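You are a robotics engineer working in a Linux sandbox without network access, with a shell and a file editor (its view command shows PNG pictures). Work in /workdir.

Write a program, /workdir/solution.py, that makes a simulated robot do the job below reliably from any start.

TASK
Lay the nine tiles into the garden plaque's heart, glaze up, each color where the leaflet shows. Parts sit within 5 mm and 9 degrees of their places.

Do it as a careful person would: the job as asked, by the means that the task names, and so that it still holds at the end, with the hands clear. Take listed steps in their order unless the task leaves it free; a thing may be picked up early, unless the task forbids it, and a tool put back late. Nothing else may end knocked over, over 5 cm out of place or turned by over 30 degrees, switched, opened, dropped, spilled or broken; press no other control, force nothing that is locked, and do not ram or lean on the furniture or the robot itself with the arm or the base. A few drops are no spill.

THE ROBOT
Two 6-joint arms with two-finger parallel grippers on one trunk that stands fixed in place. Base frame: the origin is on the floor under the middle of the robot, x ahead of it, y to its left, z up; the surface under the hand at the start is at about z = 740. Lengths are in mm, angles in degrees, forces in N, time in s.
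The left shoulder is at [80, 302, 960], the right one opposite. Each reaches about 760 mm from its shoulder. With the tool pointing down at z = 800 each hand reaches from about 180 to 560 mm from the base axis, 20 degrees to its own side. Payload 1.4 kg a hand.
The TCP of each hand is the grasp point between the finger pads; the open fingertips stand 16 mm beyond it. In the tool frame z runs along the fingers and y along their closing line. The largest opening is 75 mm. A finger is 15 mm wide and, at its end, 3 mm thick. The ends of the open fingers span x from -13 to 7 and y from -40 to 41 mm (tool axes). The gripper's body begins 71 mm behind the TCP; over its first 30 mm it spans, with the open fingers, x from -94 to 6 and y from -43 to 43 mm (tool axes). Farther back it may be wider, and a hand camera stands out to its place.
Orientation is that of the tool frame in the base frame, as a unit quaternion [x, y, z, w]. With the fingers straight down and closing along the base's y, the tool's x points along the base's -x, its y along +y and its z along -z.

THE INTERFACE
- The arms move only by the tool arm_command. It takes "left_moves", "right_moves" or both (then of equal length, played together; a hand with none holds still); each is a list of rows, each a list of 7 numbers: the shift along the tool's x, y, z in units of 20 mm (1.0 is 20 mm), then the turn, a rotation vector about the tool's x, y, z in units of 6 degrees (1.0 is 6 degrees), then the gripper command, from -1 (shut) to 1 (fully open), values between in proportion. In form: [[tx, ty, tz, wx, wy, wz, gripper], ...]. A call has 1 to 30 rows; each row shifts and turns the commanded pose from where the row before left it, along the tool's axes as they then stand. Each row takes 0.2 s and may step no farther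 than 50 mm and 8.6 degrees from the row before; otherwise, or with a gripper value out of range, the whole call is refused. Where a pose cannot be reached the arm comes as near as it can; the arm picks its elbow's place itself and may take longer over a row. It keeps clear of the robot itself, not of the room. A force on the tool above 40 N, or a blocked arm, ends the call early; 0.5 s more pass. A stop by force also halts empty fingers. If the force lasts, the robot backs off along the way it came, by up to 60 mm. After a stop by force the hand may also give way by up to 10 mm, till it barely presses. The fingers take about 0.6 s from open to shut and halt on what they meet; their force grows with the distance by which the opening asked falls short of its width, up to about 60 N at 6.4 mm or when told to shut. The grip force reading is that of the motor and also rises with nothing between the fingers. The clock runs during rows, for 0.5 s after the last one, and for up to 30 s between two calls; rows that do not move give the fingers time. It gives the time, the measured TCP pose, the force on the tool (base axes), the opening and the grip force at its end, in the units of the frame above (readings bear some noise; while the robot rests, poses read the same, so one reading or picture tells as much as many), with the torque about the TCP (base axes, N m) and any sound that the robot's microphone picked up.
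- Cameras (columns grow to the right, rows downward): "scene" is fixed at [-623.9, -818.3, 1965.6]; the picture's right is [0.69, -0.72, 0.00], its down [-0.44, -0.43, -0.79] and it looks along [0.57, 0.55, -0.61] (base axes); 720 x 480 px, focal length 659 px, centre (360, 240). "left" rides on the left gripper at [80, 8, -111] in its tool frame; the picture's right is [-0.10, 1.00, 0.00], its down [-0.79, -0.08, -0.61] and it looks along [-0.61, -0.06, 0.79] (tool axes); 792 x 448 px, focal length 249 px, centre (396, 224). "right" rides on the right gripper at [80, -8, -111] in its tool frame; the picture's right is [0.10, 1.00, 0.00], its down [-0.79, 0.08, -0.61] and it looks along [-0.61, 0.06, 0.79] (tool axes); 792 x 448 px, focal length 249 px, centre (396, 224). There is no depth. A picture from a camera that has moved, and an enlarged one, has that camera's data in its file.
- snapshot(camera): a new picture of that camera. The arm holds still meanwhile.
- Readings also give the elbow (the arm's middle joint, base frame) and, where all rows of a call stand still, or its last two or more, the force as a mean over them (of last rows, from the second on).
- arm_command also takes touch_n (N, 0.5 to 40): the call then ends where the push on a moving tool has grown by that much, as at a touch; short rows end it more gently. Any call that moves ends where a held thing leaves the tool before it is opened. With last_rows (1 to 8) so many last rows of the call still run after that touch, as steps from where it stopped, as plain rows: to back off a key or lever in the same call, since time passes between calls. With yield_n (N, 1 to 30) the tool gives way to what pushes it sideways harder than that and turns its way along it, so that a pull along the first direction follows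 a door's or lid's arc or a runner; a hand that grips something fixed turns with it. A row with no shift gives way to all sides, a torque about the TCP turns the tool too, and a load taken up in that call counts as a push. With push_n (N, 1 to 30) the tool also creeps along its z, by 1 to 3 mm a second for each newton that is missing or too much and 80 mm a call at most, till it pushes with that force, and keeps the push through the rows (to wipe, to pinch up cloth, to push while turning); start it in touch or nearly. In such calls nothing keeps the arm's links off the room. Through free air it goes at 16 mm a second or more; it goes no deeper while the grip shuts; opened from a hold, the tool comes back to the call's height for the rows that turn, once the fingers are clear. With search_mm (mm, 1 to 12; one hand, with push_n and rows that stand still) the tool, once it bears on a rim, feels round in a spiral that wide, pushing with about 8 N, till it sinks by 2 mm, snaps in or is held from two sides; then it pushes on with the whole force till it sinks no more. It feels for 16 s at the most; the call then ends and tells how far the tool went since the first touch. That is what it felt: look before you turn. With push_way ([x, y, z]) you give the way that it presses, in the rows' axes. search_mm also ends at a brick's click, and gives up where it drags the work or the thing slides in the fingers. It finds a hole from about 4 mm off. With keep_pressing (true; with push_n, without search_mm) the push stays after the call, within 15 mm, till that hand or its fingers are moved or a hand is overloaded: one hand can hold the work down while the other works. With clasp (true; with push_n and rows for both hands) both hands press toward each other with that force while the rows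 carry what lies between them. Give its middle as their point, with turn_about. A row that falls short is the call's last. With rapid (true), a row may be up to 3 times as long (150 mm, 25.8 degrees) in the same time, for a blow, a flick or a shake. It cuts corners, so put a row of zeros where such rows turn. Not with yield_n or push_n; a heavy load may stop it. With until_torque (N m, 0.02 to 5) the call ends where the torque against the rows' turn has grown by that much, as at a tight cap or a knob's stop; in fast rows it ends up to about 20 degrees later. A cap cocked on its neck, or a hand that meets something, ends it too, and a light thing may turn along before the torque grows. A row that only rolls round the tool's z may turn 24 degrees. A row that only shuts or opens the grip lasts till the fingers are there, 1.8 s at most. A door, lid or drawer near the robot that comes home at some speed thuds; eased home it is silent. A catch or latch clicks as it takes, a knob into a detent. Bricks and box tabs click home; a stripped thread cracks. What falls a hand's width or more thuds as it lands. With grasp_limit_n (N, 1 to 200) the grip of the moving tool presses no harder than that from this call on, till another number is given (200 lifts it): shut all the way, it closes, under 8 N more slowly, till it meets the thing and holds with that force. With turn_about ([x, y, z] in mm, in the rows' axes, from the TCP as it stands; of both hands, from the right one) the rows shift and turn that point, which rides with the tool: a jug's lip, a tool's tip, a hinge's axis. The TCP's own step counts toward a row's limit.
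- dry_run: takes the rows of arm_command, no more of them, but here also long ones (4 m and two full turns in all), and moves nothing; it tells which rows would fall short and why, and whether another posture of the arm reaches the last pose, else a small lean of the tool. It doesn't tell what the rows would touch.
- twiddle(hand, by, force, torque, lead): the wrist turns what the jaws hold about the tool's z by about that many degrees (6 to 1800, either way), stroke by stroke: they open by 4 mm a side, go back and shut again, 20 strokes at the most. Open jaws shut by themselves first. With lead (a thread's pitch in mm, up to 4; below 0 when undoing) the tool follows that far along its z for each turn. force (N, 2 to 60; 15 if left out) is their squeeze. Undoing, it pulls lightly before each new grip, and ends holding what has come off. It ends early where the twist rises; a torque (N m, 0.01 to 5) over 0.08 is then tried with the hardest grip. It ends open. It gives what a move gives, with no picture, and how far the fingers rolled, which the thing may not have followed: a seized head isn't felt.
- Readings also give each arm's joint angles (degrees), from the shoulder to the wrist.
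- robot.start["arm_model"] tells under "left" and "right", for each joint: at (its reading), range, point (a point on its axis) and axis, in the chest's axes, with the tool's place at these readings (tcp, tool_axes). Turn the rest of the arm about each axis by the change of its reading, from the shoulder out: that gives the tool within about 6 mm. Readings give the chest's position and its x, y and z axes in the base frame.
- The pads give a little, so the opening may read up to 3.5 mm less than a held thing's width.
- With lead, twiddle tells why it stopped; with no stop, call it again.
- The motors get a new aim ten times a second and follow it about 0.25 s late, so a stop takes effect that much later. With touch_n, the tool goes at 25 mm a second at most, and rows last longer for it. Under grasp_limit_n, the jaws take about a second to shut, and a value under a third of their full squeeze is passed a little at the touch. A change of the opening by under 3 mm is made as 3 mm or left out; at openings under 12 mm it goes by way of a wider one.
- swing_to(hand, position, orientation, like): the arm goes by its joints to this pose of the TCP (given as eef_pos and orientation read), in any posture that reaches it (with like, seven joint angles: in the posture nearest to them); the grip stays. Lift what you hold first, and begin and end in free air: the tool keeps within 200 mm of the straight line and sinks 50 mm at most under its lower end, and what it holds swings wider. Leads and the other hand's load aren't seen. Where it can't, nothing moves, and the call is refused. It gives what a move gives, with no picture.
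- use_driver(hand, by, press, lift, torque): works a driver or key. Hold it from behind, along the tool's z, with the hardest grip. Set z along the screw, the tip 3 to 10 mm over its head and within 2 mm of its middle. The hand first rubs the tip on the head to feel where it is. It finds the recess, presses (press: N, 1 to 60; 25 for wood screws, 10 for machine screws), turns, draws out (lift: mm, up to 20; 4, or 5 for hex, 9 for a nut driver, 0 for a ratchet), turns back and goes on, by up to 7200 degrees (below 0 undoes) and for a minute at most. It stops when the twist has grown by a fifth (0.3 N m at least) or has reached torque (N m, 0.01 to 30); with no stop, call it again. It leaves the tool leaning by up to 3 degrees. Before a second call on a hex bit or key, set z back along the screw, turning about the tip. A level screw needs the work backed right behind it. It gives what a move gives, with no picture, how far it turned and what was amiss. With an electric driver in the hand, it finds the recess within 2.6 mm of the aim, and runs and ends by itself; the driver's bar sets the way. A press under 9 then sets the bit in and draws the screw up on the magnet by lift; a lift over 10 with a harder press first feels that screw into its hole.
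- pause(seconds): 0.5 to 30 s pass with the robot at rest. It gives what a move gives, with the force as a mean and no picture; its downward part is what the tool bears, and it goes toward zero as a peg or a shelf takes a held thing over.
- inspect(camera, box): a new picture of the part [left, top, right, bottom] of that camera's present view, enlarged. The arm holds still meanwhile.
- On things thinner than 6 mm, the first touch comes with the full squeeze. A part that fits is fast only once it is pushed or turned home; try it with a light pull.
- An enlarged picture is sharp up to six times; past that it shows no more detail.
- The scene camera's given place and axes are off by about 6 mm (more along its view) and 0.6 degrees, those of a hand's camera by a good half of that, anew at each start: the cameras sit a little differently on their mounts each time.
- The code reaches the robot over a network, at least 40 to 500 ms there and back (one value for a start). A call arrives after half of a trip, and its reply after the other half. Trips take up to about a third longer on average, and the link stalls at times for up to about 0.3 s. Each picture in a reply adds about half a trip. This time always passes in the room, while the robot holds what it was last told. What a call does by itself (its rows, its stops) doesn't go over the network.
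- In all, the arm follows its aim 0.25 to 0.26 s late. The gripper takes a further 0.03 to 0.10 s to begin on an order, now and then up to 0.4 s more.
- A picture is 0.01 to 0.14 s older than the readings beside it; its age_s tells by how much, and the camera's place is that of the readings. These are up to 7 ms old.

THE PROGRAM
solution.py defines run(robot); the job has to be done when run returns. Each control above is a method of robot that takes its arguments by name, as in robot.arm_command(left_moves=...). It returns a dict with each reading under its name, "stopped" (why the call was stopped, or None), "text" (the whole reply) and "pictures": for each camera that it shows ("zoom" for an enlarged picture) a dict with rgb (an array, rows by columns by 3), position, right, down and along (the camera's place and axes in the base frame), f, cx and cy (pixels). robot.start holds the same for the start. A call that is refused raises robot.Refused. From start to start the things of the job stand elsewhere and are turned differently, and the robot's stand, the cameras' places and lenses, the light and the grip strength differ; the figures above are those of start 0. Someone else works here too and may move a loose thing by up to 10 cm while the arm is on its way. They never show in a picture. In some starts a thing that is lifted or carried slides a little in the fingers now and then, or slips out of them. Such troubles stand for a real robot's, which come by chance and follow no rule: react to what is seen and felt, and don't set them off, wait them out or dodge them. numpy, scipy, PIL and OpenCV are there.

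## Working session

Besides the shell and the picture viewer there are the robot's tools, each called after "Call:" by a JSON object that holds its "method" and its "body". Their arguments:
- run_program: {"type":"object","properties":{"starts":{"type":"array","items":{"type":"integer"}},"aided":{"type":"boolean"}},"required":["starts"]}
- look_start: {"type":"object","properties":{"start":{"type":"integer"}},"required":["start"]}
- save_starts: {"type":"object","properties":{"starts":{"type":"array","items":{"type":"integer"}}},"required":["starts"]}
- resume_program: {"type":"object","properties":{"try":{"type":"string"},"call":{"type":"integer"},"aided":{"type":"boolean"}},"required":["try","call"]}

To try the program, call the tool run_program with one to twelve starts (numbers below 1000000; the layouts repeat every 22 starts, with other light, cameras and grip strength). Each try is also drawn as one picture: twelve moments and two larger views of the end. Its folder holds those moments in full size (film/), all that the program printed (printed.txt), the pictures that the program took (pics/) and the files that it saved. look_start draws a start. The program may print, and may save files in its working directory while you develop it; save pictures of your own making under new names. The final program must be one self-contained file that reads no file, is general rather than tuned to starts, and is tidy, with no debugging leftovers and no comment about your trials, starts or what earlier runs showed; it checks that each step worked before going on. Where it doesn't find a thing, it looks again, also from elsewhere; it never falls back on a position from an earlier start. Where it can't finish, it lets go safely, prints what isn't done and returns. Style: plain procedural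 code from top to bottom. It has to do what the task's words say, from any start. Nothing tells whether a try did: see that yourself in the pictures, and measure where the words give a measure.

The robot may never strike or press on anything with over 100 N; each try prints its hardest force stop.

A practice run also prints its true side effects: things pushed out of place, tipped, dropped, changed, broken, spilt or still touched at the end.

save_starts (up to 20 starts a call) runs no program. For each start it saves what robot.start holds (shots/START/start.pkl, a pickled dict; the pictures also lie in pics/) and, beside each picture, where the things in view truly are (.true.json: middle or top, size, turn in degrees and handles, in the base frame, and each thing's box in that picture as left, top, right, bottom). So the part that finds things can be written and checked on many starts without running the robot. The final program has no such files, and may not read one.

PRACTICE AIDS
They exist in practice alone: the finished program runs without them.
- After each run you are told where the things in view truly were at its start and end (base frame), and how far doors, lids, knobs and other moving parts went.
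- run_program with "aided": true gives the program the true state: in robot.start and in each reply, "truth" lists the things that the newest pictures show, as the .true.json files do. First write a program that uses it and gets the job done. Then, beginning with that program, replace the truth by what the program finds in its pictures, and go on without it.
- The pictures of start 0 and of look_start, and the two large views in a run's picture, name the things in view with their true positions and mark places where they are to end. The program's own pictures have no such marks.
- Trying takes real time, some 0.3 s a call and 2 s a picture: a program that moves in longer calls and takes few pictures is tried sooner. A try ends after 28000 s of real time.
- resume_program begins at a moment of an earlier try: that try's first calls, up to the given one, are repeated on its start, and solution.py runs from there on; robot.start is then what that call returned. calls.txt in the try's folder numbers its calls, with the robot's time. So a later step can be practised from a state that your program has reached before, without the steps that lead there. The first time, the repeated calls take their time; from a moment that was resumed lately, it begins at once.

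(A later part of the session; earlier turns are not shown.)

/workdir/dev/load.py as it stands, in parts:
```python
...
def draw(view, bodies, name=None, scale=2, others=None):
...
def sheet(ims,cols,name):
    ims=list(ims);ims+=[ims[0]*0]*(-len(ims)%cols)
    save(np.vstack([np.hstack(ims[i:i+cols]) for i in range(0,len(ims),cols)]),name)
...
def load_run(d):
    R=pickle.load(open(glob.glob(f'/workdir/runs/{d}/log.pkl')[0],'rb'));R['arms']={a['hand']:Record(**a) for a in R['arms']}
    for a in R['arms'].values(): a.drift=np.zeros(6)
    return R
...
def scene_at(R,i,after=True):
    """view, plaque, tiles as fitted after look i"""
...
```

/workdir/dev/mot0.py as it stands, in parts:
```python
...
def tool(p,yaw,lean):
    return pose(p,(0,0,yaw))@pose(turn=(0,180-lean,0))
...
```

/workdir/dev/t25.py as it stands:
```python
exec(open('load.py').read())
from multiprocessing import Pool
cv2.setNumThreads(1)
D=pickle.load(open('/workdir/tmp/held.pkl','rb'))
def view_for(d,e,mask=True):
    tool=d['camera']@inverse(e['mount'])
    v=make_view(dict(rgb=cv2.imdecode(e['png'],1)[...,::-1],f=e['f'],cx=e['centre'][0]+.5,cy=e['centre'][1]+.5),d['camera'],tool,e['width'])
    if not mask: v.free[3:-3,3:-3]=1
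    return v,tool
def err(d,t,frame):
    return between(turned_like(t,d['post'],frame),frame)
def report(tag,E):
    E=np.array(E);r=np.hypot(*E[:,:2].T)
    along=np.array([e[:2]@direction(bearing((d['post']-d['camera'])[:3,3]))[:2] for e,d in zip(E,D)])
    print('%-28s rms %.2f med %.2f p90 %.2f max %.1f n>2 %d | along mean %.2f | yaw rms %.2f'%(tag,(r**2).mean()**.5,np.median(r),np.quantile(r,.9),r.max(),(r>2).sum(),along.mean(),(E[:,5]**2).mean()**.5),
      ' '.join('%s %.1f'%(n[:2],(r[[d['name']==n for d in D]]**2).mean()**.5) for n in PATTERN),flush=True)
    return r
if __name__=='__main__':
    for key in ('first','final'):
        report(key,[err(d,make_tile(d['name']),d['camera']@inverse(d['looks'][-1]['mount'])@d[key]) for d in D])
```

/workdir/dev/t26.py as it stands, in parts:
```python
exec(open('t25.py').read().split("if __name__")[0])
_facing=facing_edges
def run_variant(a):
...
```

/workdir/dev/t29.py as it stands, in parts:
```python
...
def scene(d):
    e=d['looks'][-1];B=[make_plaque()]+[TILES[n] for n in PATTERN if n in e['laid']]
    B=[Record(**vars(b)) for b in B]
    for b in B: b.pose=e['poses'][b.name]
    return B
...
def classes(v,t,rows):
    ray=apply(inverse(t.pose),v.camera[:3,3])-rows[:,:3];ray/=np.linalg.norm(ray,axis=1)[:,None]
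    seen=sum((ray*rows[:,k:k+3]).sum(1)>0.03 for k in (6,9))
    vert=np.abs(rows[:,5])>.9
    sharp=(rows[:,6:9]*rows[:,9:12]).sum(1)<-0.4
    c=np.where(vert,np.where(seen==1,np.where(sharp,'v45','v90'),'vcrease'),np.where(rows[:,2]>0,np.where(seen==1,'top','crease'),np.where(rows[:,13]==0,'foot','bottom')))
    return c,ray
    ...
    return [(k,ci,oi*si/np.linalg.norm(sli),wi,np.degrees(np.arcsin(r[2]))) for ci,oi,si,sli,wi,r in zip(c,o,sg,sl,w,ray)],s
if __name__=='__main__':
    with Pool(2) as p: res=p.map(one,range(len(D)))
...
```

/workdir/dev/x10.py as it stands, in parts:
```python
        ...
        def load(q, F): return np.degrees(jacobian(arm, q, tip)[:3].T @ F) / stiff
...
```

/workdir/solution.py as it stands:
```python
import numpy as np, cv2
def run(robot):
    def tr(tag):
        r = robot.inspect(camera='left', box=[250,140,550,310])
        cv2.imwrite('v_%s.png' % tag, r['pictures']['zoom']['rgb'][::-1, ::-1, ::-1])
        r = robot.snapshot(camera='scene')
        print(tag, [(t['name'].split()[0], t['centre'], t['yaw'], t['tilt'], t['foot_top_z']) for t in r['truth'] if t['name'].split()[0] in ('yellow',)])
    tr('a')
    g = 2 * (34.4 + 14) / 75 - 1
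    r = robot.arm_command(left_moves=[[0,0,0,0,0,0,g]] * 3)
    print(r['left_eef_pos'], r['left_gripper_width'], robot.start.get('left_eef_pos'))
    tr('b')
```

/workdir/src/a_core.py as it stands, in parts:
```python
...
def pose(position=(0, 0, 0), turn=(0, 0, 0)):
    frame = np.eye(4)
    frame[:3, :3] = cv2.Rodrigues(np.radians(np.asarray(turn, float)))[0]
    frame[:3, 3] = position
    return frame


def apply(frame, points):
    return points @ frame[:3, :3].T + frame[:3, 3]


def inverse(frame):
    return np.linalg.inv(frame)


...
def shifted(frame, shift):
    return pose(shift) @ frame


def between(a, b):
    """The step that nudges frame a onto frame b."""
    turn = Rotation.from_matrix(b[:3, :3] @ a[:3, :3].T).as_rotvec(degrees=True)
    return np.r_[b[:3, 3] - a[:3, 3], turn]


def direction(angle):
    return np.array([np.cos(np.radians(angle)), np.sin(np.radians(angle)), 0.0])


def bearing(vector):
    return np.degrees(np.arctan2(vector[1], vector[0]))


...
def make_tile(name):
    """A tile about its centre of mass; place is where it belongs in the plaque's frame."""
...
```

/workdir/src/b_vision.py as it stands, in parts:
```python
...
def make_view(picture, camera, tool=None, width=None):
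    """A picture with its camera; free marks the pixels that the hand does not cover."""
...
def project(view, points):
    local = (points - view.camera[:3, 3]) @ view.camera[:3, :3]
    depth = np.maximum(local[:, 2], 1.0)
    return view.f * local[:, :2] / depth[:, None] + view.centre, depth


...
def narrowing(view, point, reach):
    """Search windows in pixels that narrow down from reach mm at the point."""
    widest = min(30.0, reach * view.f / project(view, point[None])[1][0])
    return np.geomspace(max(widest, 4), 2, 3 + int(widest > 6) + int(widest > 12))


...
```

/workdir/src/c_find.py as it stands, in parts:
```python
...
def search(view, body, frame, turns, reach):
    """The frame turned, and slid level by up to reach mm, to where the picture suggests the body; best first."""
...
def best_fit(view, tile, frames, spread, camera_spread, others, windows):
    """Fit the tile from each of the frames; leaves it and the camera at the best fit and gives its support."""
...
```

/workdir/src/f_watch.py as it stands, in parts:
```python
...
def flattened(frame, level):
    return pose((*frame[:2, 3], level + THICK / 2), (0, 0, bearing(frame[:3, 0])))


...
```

```bash
cd /workdir/dev; cat > t30.py <<'E'
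exec(open('t29.py').read().split("def one")[0])
_facing=facing_edges
def rep(tag,E):
    E=np.array(E)
    al=np.array([e[:2]@direction(bearing((d['post']-d['camera'])[:3,3]))[:2] for e,d in zip(E,D)])
    print('%-60s mean %.2f rms %.2f mad %.2f max %.1f n>1.5 %2d yaw %.2f|'%(tag,al.mean(),(al**2).mean()**.5,np.median(np.abs(al)),np.abs(al).max(),(np.abs(al)>1.5).sum(),(E[:,5]**2).mean()**.5),
      ' '.join('%s %.1f/%.1f'%(n[:2],al[[d['name']==n for d in D]].mean(),al[[d['name']==n for d in D]].std()) for n in PATTERN),flush=True)
    return al
def run_variant(a):
    k,o=a;o=Record(**{**dict(mask=False,drop=(),blur=0,spread=(3,3,3,6,6,6),tip=0),**o})
    d=D[k];t=make_tile(d['name']);e=d['looks'][-1];v,tool=view_for(d,e,o.mask);B=scene(d)
    if o.blur: v.image=cv2.GaussianBlur(v.image,(0,0),o.blur)
    def fe(view,body,frame):
        rows=_facing(view,body,frame)
        c,_=classes(view,Record(pose=frame),rows)
        return rows[~np.isin(c,o.drop)]
    globals()['facing_edges']=fe
    t.pose=known=tool@d['first'];pad=apply(tool,PAD)
    frames=[known,shifted(known,-UP),tool@d['final']]
    s=best_fit(v,t,frames,np.array(o.spread,float),FIXED,B,narrowing(v,pad,2))
    return err(d,t,t.pose)
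if __name__=='__main__':
    for key in ('first','final'): rep(key,[err(d,make_tile(d['name']),d['camera']@inverse(d['looks'][-1]['mount'])@d[key]) for d in D])
    with Pool(2) as p:
        for var in [dict(),dict(mask=True),dict(drop=('crease','vcrease')),dict(drop=('foot',)),dict(drop=('crease','vcrease','foot')),dict(drop=('v45','vcrease','foot')),dict(blur=1.5),dict(blur=1.5,drop=('crease','vcrease','foot'))]:
            rep(str(var),p.map(run_variant,[(k,var) for k in range(len(D))]))
E
time python3 t30.py
```

```text
first                                                        mean 0.41 rms 1.07 mad 0.54 max 2.7 n>1.5 19 yaw 0.62| gr 0.0/0.8 bl 0.1/1.0 te 0.6/0.7 wh 0.4/0.5 re 0.7/0.7 pi 0.7/1.0 pu -0.0/1.3 ye 0.4/1.3 or 0.6/0.8
final                                                        mean 0.70 rms 1.32 mad 0.71 max 4.1 n>1.5 23 yaw 0.76| gr 1.1/1.1 bl 0.2/0.5 te 0.3/0.5 wh 0.8/1.0 re 0.2/1.3 pi 0.8/1.0 pu 0.8/1.2 ye 1.1/1.5 or 1.2/1.0
{}                                                           mean 0.58 rms 1.16 mad 0.56 max 4.2 n>1.5 15 yaw 0.69| gr 0.8/1.0 bl 0.2/0.5 te 0.2/0.3 wh 0.5/0.4 re 0.2/1.2 pi 0.7/1.2 pu 0.8/1.1 ye 0.8/1.6 or 1.0/0.8
{'mask': True}                                               mean 0.46 rms 1.16 mad 0.65 max 4.2 n>1.5 17 yaw 0.73| gr 0.9/1.0 bl 0.2/0.5 te 0.3/0.4 wh 0.3/0.3 re 0.2/1.2 pi 0.4/1.5 pu 0.5/1.0 ye 0.7/1.6 or 0.8/1.1
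{'drop': ('crease', 'vcrease')}                              mean 0.43 rms 0.93 mad 0.61 max 2.5 n>1.5 13 yaw 0.64| gr 0.7/0.8 bl 0.1/0.4 te 0.4/0.4 wh 0.4/0.3 re 0.2/0.9 pi 0.7/0.6 pu 0.5/0.9 ye 0.4/1.6 or 0.6/0.7
{'drop': ('foot',)}                                          mean 0.37 rms 1.07 mad 0.53 max 4.2 n>1.5 15 yaw 0.67| gr 0.7/0.9 bl 0.0/0.7 te 0.2/0.3 wh 0.5/0.4 re 0.2/1.2 pi 0.7/1.2 pu -0.1/1.3 ye 0.2/1.2 or 0.9/0.8
{'drop': ('crease', 'vcrease', 'foot')}                      mean 0.35 rms 0.95 mad 0.50 max 2.5 n>1.5 16 yaw 0.69| gr 0.5/0.8 bl -0.0/0.6 te 0.4/0.4 wh 0.4/0.3 re 0.2/0.9 pi 0.6/0.7 pu 0.1/1.2 ye 0.5/1.5 or 0.6/0.7
{'drop': ('v45', 'vcrease', 'foot')}                         mean 0.37 rms 1.08 mad 0.52 max 4.7 n>1.5 14 yaw 0.70| gr 0.8/0.9 bl 0.0/0.8 te 0.2/0.3 wh 0.5/0.4 re -0.0/1.0 pi 0.5/1.3 pu 0.3/1.3 ye 0.2/1.2 or 0.8/0.9
{'blur': 1.5}                                                mean 0.37 rms 1.18 mad 0.58 max 5.0 n>1.5 17 yaw 0.75| gr 0.7/1.2 bl -0.1/0.8 te -0.2/0.5 wh 0.5/0.7 re 0.2/1.1 pi 0.6/1.4 pu 0.6/0.9 ye 0.2/1.3 or 0.8/1.2
{'blur': 1.5, 'drop': ('crease', 'vcrease', 'foot')}         mean 0.32 rms 0.99 mad 0.57 max 2.7 n>1.5 15 yaw 0.72| gr 0.7/1.2 bl -0.0/0.7 te -0.0/0.5 wh 0.4/0.3 re 0.2/0.9 pi 0.6/0.8 pu 0.3/1.4 ye 0.2/1.1 or 0.6/0.8
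real	1m29.616s
user	2m23.772s
sys	0m1.355s
```

```bash
cd /workdir/dev; python3 - <<'E'
exec(open('t25.py').read().split("if __name__")[0])
for k in (67,73,100,66,80,54):
    d=D[k];e=d['looks'][-1];print(k,d['run'],d['name'],e['hand'],e['call']+1,e['width'])
E
cd /workdir; cat > dev/rel.py <<'E'
import numpy as np, cv2
HAND, NAME, MODE = 'left', 'green', 'plain'
def run(robot):
    def tr(tag):
        r = robot.snapshot(camera=HAND)
        print(tag, [(t['centre'], t['yaw'], t['tilt']) for t in r['truth'] if t['name'].startswith(NAME + ' mos')])
    def cmd(g, n=3, **kw):
        r = robot.arm_command(**{HAND + '_moves': [[0,0,0,0,0,0,g]] * n}, **kw)
        print('  ', kw, r[HAND + '_gripper_width'], r[HAND + '_grasp_force'], r['time_s'], r['stopped'])
        return r[HAND + '_gripper_width']
    tr('a')
    w = robot.pause(seconds=0.5)[HAND + '_gripper_width']
    if MODE == 'soft':
        w = cmd(-1, grasp_limit_n=4); tr('s')
    if MODE == 'steps':
        w0 = w
        for d in (-2, 1.2, 4.4):
            cmd(2 * (w0 + d) / 75 - 1); tr('s')
    if MODE == 'just':
        cmd(2 * (w + 1.8) / 75 - 1); tr('s')
    cmd(2 * (w + 14) / 75 - 1)
    tr('b')
E
```

```text
67 029_start17 green left 147 34.5
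73 029_start17 purple right 454 34.5
100 029_start9 yellow right 507 34.3
66 029_start13 orange right 582 50.4
80 029_start3 pink right 605 50.2
54 029_start0 pink left 455 50.4
```

```bash
cd /workdir; sed "s/MODE = 'left', 'green', 'plain'/MODE = 'left', 'green', 'soft'/" dev/rel.py > solution.py; grep -n "locate green" runs/029_start17/log.txt | tail -3 | cut -c1-200; grep -n " miss " runs/029_start17/log.txt | head -4 | cut -c1-120
```

```text
114: 351.0   locate green 0.95 [-2.07  3.26  0.   -0.   -0.    0.25] cam [ 0. -0. -0.] place [-1.99  3.39  0.    0.18]
531:1271.5   locate green 0.93 [ 0.02 -0.13 -0.   -0.    0.    0.23] cam [-0.  0.  0.] place [-1.51  1.9  -0.   -0.17]
604:1339.9   locate green 0.94 [ 0.12 -0.24  0.    0.   -0.    0.09] cam [-0. -0.  0.] place [-1.44  1.92 -0.   -0.23]
90: 327.6   miss [ 2.09  0.09  1.77 -1.43 -0.52  0.  ] lead [ 0.17 -0.29 -0.28  0.02  0.28 -0.18] height 10.0
96: 335.7   miss [ 1.16  0.98  1.24 -0.98 -0.56 -0.21] lead [-0.01 -0.19 -0.3  -0.14  0.18 -0.31] height 10.0
102: 340.6   miss [ 0.44  1.11 -0.19 -1.27 -0.43  0.25] lead [-0.02 -0.14 -0.04 -0.43  0.29 -0.09] height 10.0
108: 345.2   miss [ 0.5   0.43  0.51 -1.2  -0.5   0.07] lead [-0.12 -0.17 -0.15 -0.05  0.27 -0.08] height 10.0
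```

Call:
{"method": "resume_program", "body": {"try": "029_start17", "call": 147, "aided": true}}

```text
start 17: the program ran to its end; ended at 352 s after 6 calls; force stops 0; side effects: none; picture: runs/031_start17/film.png
truly, at the start (base frame, mm): teal mosaic tile middle [563.0, 151.0, 747.0], turned 37.0 degrees; orange mosaic tile middle [403.0, 151.0, 747.0], turned 44.0 degrees; green mosaic tile middle [721.0, 204.0, 747.0], turned -102.0 degrees; yellow mosaic tile middle [443.0, 241.0, 747.0], turned -91.0 degrees; pink mosaic tile middle [724.0, 319.0, 747.0], turned 101.0 degrees; blue mosaic tile middle [374.0, -276.0, 747.0], turned -71.0 degrees; red mosaic tile middle [530.0, -335.0, 747.0], turned 61.0 degrees; purple mosaic tile middle [573.0, -227.0, 747.0], turned -146.0 degrees; white mosaic tile middle [353.0, -390.0, 747.0], turned 59.0 degrees; garden plaque middle [515.0, -50.0, 749.0], turned -90.0 degrees
truly, at the end (base frame, mm): teal mosaic tile middle [563.0, 151.0, 747.0], turned 37.0 degrees; orange mosaic tile middle [403.0, 151.0, 747.0], turned 44.0 degrees; green mosaic tile middle [495.0, -86.0, 760.0], turned -45.0 degrees; pink mosaic tile middle [724.0, 319.0, 747.0], turned 101.0 degrees; blue mosaic tile middle [374.0, -276.0, 747.0], turned -71.0 degrees; red mosaic tile middle [530.0, -335.0, 747.0], turned 61.0 degrees; purple mosaic tile middle [573.0, -227.0, 747.0], turned -146.0 degrees; white mosaic tile middle [353.0, -390.0, 747.0], turned 59.0 degrees; garden plaque middle [515.0, -50.0, 749.0], turned -90.0 degrees; leaflet middle [783.0, -136.0, 873.0], turned -88.0 degrees; purple candle jar middle [515.0, -580.0, 771.0], turned -90.0 degrees; green candle jar middle [465.0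, -665.0, 771.0], turned -90.0 degrees; blue candle jar middle [560.0, -665.0, 771.0], turned -90.0 degrees; wick bar middle [575.0, -750.0, 748.0], turned 2.0 degrees
a [([493.0, -89.0, 771.0], -44.0, 2)]
   {'grasp_limit_n': 4} 35.2 6.5 349.7 None
s [([493.0, -89.0, 771.0], -44.0, 2)]
   {} 49.0 0.1 351.8 None
b [([495.0, -86.0, 760.0], -45.0, 0)]
```

```bash
cd /workdir/dev; ls ../runs/031_start17/pics; cat > t31.py <<'E'
exec(open('load.py').read())
src,i,new,name=sys.argv[1],int(sys.argv[2]),sys.argv[3],sys.argv[4]
R=load_run(src)
v,B=scene_at(R,i)
t=[b for b in B if b.name==name][0];P=B[0].pose@t.place;held=t.pose
print('est',between(P,held))
ims=[]
F=sorted(glob.glob(f'/workdir/runs/{new}/pics/*.png'))
for f in F:
    J=json.load(open(f[:-3]+'json'))
    if 'scene' in f: continue
    rgb=cv2.imread(f)[...,::-1]
    tool=v.camera@inverse(R['looks'][i]['mount'])
    w=make_view(dict(rgb=rgb,f=J['f'],cx=J['cx'],cy=J['cy']),v.camera,tool,34.4)
    fit(w,[B[0]],[FIXED],CALIBRATED,B,(5,4,3,2))
    if f==F[-1]: s=best_fit(w,t,[P,shifted(P,(-2,3,0)),shifted(P,(2,-3,0))],LEVEL*3,FIXED,B,(6,4,3,2))
    else: s=best_fit(w,t,[held],FREE*3,FIXED,B,(6,4,3,2))
    print(f[-14:],round(s,2),between(P,t.pose),'cam',between(v.camera,w.camera))
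    c=project(w,P[None,:3,3])[0][0]*4
    ims.append(cv2.getRectSubPix(draw(w,B,scale=4),(790,600),(float(c[0]),float(c[1])))[::-1,::-1])
sheet(ims,2,'a')
E
grep -n "look" ../runs/029_start17/log.txt | awk '$NF==147'
```

```text
179_zoom.json
179_zoom.png
180_left.json
180_left.png
183_left.json
183_left.png
185_left.json
185_left.png
106: 345.2 look 48 left f=371 call 147
```

```bash
cd /workdir/dev; python3 t31.py 029_start17 48 031_start17 green
```

```text
est [ 0.08  0.13  9.49  1.2   0.5  -0.07]
s/179_zoom.png 0.88 [ 1.14  0.2   9.1   1.65 -0.07 -0.25] cam [ 0.01  0.02 -0.03  0.   -0.   -0.01]
s/180_left.png 0.9 [ 1.23  0.06  9.06  0.44 -0.08 -0.51] cam [ 0.02  0.04 -0.03 -0.   -0.   -0.  ]
s/183_left.png 0.9 [ 1.11  0.28  9.01  0.41 -0.04 -0.38] cam [ 0.05  0.21 -0.1   0.01  0.01  0.  ]
s/185_left.png 0.92 [-3.65  3.09  0.   -0.   -0.   -0.5 ] cam [ 0.1   0.27 -0.13  0.02 -0.    0.01]
```

View /workdir/tmp/a.png

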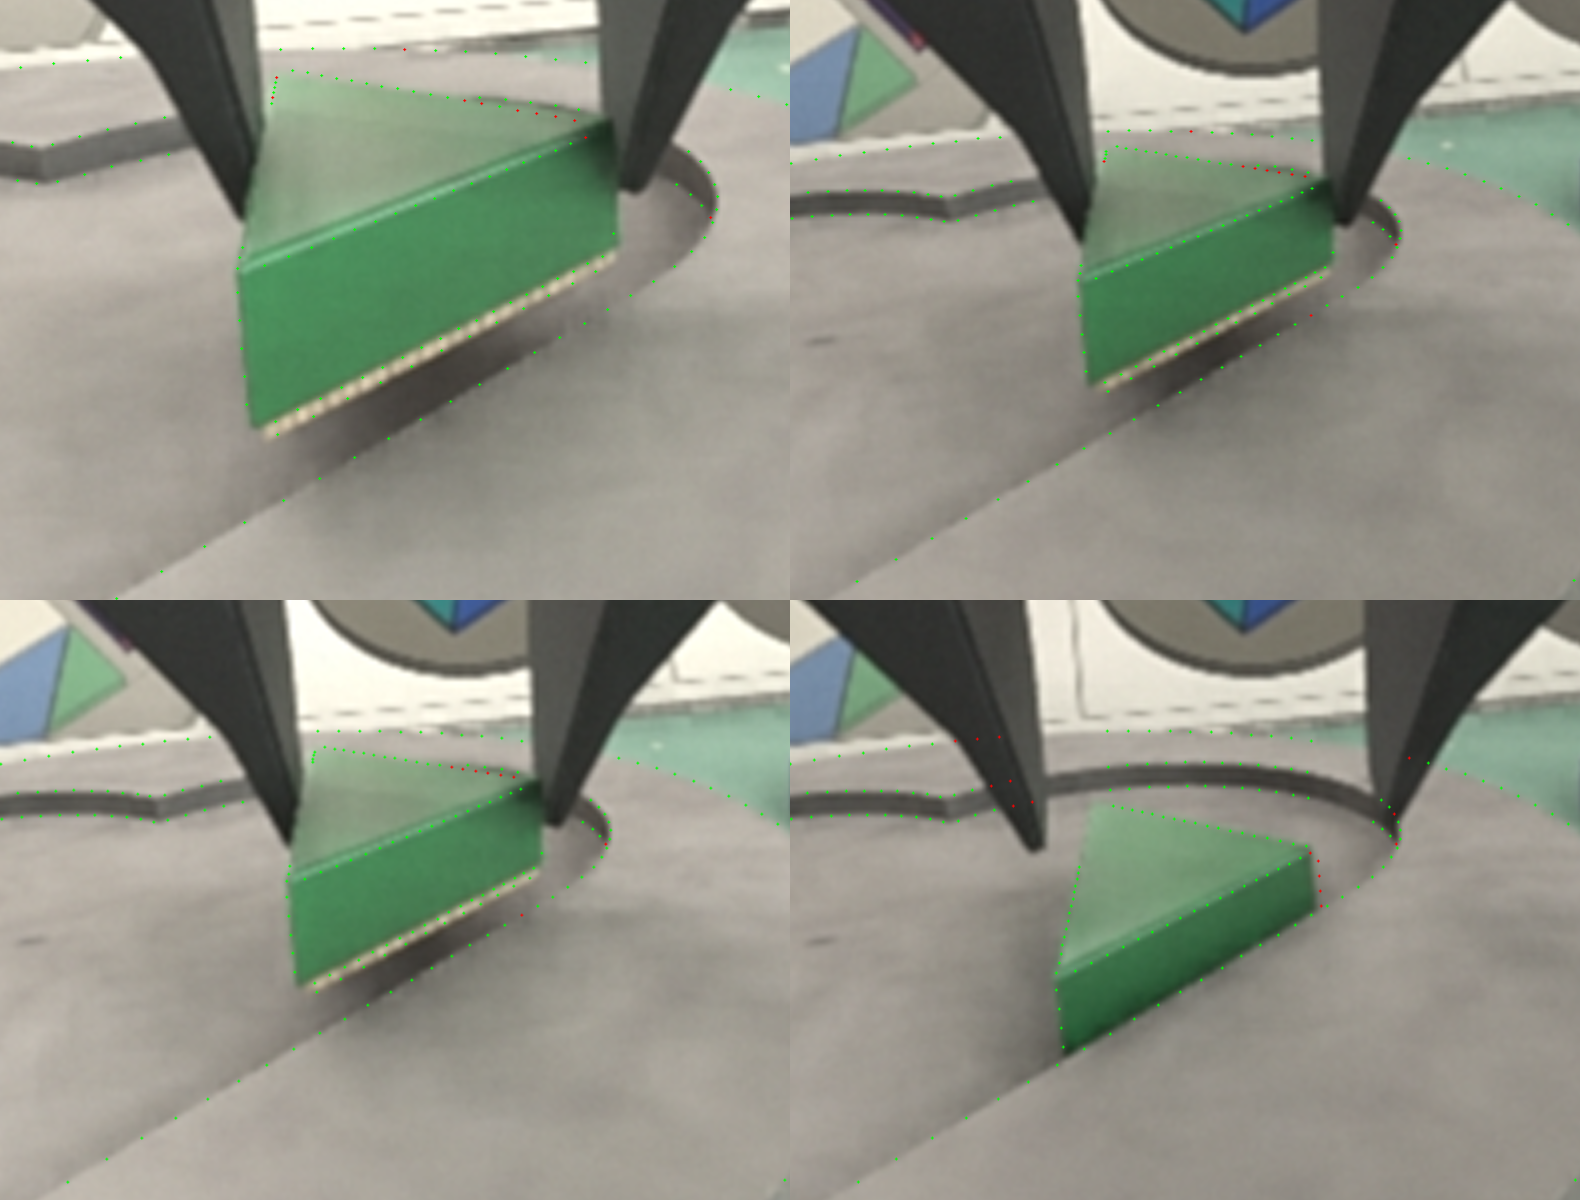

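```bash
cd /workdir/dev; cat > t32.py <<'E'
exec(open('t30.py').read().split("def run_variant")[0])
def run_variant(a):
    k,o=a;o=Record(**{**dict(mask=False,drop=('crease','vcrease'),blur=0,spread=(3,6),tip=0,wins=(12,8,6,4,3,2)),**o})
    d=D[k];t=make_tile(d['name']);e=d['looks'][-1];v,tool=view_for(d,e,o.mask);B=scene(d)
    def fe(view,body,frame):
        rows=_facing(view,body,frame)
        c,_=classes(view,Record(pose=frame),rows)
        return rows[~np.isin(c,o.drop)]
    globals()['facing_edges']=fe
    known=tool@d['first'];pad=apply(tool,PAD)
    frames=[known]+search(v,t,known,range(-2,3,2),3)[:1]
    s=best_fit(v,t,frames,np.repeat(o.spread,3).astype(float),FIXED,B,o.wins)
    return np.r_[err(d,t,t.pose),s]
if __name__=='__main__':
    with Pool(2) as p:
        for var in [dict(),dict(spread=(.5,.6)),dict(spread=(.25,.3)),dict(spread=(.15,.2)),dict(spread=(.2,1)),dict(spread=(1,.2)),dict(spread=(.2,1),drop=()),dict(spread=(.12,1)),dict(spread=(.2,1),wins=(12,8,6,4))]:
            E=p.map(run_variant,[(k,var) for k in range(len(D))]);rep(str(var),E);print('      score q',np.quantile([e[6] for e in E],(0,.03,.1,.3,.5)))
E
time python3 t32.py
```

```text
{}                                                           mean 0.51 rms 1.44 mad 0.64 max 9.8 n>1.5 17 yaw 0.62| gr 0.5/0.7 bl 0.2/0.7 te 0.3/0.7 wh 0.5/0.5 re 0.7/0.8 pi 0.5/1.1 pu 0.9/3.2 ye 0.5/1.6 or 0.6/0.6
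      score q [0.68 0.82 0.9  0.94 0.96]
{'spread': (0.5, 0.6)}                                       mean 0.55 rms 1.21 mad 0.68 max 4.8 n>1.5 22 yaw 0.65| gr 0.8/1.0 bl 0.4/0.7 te 0.6/0.5 wh 0.6/1.5 re 0.8/0.6 pi 0.8/0.9 pu -0.0/1.3 ye 0.3/1.6 or 0.7/0.7
      score q [0.62 0.78 0.88 0.93 0.96]
{'spread': (0.25, 0.3)}                                      mean 0.70 rms 1.41 mad 0.83 max 5.2 n>1.5 26 yaw 0.71| gr 0.8/1.0 bl 0.4/0.8 te 0.8/0.7 wh 0.7/1.7 re 1.0/0.7 pi 1.0/1.5 pu 0.2/1.4 ye 0.4/1.4 or 0.9/1.0
      score q [0.59 0.71 0.87 0.93 0.95]
{'spread': (0.15, 0.2)}                                      mean 0.84 rms 1.83 mad 0.86 max 9.2 n>1.5 27 yaw 0.71| gr 0.5/0.7 bl 0.4/0.7 te 0.7/0.7 wh 0.3/0.9 re 1.6/2.1 pi 1.6/1.6 pu 0.9/3.0 ye 0.5/1.5 or 1.1/1.1
      score q [0.46 0.66 0.85 0.9  0.94]
{'spread': (0.2, 1)}                                         mean 0.73 rms 1.65 mad 0.78 max 9.2 n>1.5 25 yaw 0.71| gr 0.8/1.0 bl 0.3/0.7 te 0.9/0.7 wh 0.7/1.6 re 0.9/0.7 pi 0.8/1.6 pu 1.0/3.0 ye 0.5/1.5 or 0.8/0.9
      score q [0.53 0.78 0.87 0.92 0.95]
{'spread': (1, 0.2)}                                         mean 0.55 rms 1.38 mad 0.66 max 7.7 n>1.5 22 yaw 0.64| gr 0.8/1.0 bl 0.3/0.7 te 0.3/0.8 wh 0.5/1.2 re 1.3/2.0 pi 0.7/0.9 pu 0.1/1.4 ye 0.3/1.4 or 0.7/0.6
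      score q [0.66 0.82 0.88 0.93 0.95]
{'spread': (0.2, 1), 'drop': ()}                             mean 0.81 rms 1.63 mad 0.71 max 7.7 n>1.5 25 yaw 0.68| gr 0.8/1.0 bl 0.5/0.7 te 0.5/0.5 wh 1.3/1.8 re 0.9/0.6 pi 1.1/1.5 pu 0.9/2.5 ye 0.4/1.5 or 1.0/0.9
      score q [0.57 0.8  0.87 0.93 0.96]
{'spread': (0.12, 1)}                                        mean 0.74 rms 1.66 mad 0.81 max 9.2 n>1.5 26 yaw 0.69| gr 0.9/1.0 bl 0.3/0.7 te 0.7/0.6 wh 0.7/1.7 re 1.1/0.6 pi 0.9/1.6 pu 1.0/3.0 ye 0.5/1.5 or 0.7/1.0
      score q [0.58 0.8  0.86 0.92 0.95]
{'spread': (0.2, 1), 'wins': (12, 8, 6, 4)}                  mean 0.60 rms 1.34 mad 0.74 max 5.2 n>1.5 24 yaw 0.70| gr 0.8/1.0 bl 0.3/0.7 te 0.9/0.7 wh 0.5/1.6 re 0.9/0.7 pi 0.6/1.5 pu 0.2/1.4 ye 0.4/1.4 or 0.8/1.0
      score q [0.55 0.8  0.89 0.93 0.95]
real	3m10.308s
user	5m35.201s
sys	0m31.944s
```

```bash
cd /workdir/dev; cat > t33.py <<'E'
exec(open('t30.py').read().split("if __name__")[0])
if __name__=='__main__':
    A=rep('first',[err(d,make_tile(d['name']),d['camera']@inverse(d['looks'][-1]['mount'])@d['first']) for d in D])
    with Pool(2) as p:
        for var in [dict(drop=('crease','vcrease')),dict(drop=('crease','vcrease','foot'))]:
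            Bv=rep(str(var),p.map(run_variant,[(k,var) for k in range(len(D))]))
            for w in (.3,.5,.7):
                c=Bv+np.clip(w*(A-Bv),-1.5,1.5);print(w,'mean %.2f rms %.2f max %.1f n %d'%(c.mean(),(c**2).mean()**.5,np.abs(c).max(),(abs(c)>1.5).sum()))
            L=np.array([d['lean'] for d in D])
            for lo,hi in ((0,16),(20,28),(30,38),(40,60)):
                m=(L>=lo)&(L<=hi);print(lo,hi,m.sum(),'first %.2f/%.2f fit %.2f/%.2f'%(A[m].mean(),A[m].std(),Bv[m].mean(),Bv[m].std()))
E
time python3 t33.py
```

```text
first                                                        mean 0.41 rms 1.07 mad 0.54 max 2.7 n>1.5 19 yaw 0.62| gr 0.0/0.8 bl 0.1/1.0 te 0.6/0.7 wh 0.4/0.5 re 0.7/0.7 pi 0.7/1.0 pu -0.0/1.3 ye 0.4/1.3 or 0.6/0.8
{'drop': ('crease', 'vcrease')}                              mean 0.43 rms 0.93 mad 0.61 max 2.5 n>1.5 13 yaw 0.64| gr 0.7/0.8 bl 0.1/0.4 te 0.4/0.4 wh 0.4/0.3 re 0.2/0.9 pi 0.7/0.6 pu 0.5/0.9 ye 0.4/1.6 or 0.6/0.7
0.3 mean 0.43 rms 0.88 max 2.3 n 10
0.5 mean 0.42 rms 0.89 max 2.2 n 11
0.7 mean 0.40 rms 0.93 max 2.4 n 12
0 16 35 first -0.05/0.81 fit 0.21/0.60
20 28 32 first 0.50/1.04 fit 0.38/0.89
30 38 24 first 0.75/0.89 fit 0.70/0.70
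40 60 11 first 0.89/0.90 fit 0.72/1.19
{'drop': ('crease', 'vcrease', 'foot')}                      mean 0.35 rms 0.95 mad 0.50 max 2.5 n>1.5 16 yaw 0.69| gr 0.5/0.8 bl -0.0/0.6 te 0.4/0.4 wh 0.4/0.3 re 0.2/0.9 pi 0.6/0.7 pu 0.1/1.2 ye 0.5/1.5 or 0.6/0.7
0.3 mean 0.37 rms 0.89 max 2.2 n 12
0.5 mean 0.38 rms 0.90 max 2.2 n 13
0.7 mean 0.37 rms 0.93 max 2.4 n 13
0 16 35 first -0.05/0.81 fit 0.23/0.66
20 28 32 first 0.50/1.04 fit 0.19/0.99
30 38 24 first 0.75/0.89 fit 0.66/0.71
40 60 11 first 0.89/0.90 fit 0.56/1.22
real	0m23.815s
user	0m35.871s
sys	0m0.297s
```

```bash
cd /workdir; for d in runs/025_* runs/029_*; do awk -v d=$d '/ look /{lk=$3} /propped\?/{ if ($6>$4+0.05 && $8>3.5) {p=$0; getline; print d, lk, substr(p,1,110), "|", $3}}' $d/log.txt; done | cut -c6-170
```

```text
025_start0 281 1466.3   propped? flat 0.89 tilted 0.97 raised 3.7 [-1.05  1.89  2.43  1.41 -2.4   1.8 ] | purple
029_start0 242 1405.1   propped? flat 0.89 tilted 0.98 raised 4.1 [-2.2   0.1   3.19  0.65  1.32 -0.54] | red
029_start0 268 1473.6   propped? flat 0.89 tilted 0.99 raised 3.7 [-2.    0.11  2.87  0.5   1.16 -0.49] | red
029_start0 294 1540.3   propped? flat 0.86 tilted 0.97 raised 4.2 [-2.2   0.12  3.14  0.53  1.55 -0.68] | red
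```

```bash
cd /workdir/dev; cat > t34.py <<'E'
exec(open('load.py').read())
ims=[]
for run,i,name in (('029_start0',242,'red'),('025_start0',281,'purple')):
    R=load_run(run)
    for after in (False,True):
        v,B=scene_at(R,i,after)
        if not after:
            t=[b for b in B if b.name==name][0];t.pose=flattened(t.pose,752);fit(v,[t],[6*LEVEL],FIXED,B,(5,4,3,2))
        ims.append(draw(v,B,scale=2)[::-1,::-1][:,330:1280])
sheet(ims,2,'a')
E
python3 t34.py; grep -n -A12 "look 241 " ../runs/029_start0/log.txt | cut -c1-170
```

```text
745:1405.1 look 241 left f=479 call 752
746-1405.1   plaque 0.91 [-0.41 -0.66  0.02 -0.01  0.01  0.01] drift [-0.02  0.53  0.27]
747-1405.1 look 242 left f=912 call 753
748-1405.1   propped? flat 0.89 tilted 0.98 raised 4.1 [-2.2   0.1   3.19  0.65  1.32 -0.54]
749-1405.1   locate red 0.98 [-2.01  0.05  3.19  0.65  1.32 -0.38] cam [ 0. -0. -0.] place [-2.97 -0.29  3.19  0.07]
750-1405.1 look 243 left f=479 call 754
751-1405.1   plaque 0.91 [-0.2  -0.11  0.03 -0.01  0.01 -0.02] drift [-0.43 -0.13  0.29]
752-1405.1 look 244 left f=1115 call 755
753-1405.1   propped? flat 1.00 tilted 1.00 raised 0.2 [ 0.   -0.05  0.06  0.25  0.34  0.24]
754-1405.1   locate pink 1.0 [-0.03  0.16  0.   -0.   -0.    0.07] cam [ 0.  0. -0.] place [-2.68  0.83  0.    0.41]
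755-1405.1 look 245 left f=480 call 756
756-1405.1   plaque 0.9 [-0.14 -0.1   0.08 -0.   -0.   -0.01] drift [-0.63 -0.24  0.32]
757-1405.1 look 246 left f=1239 call 757
```

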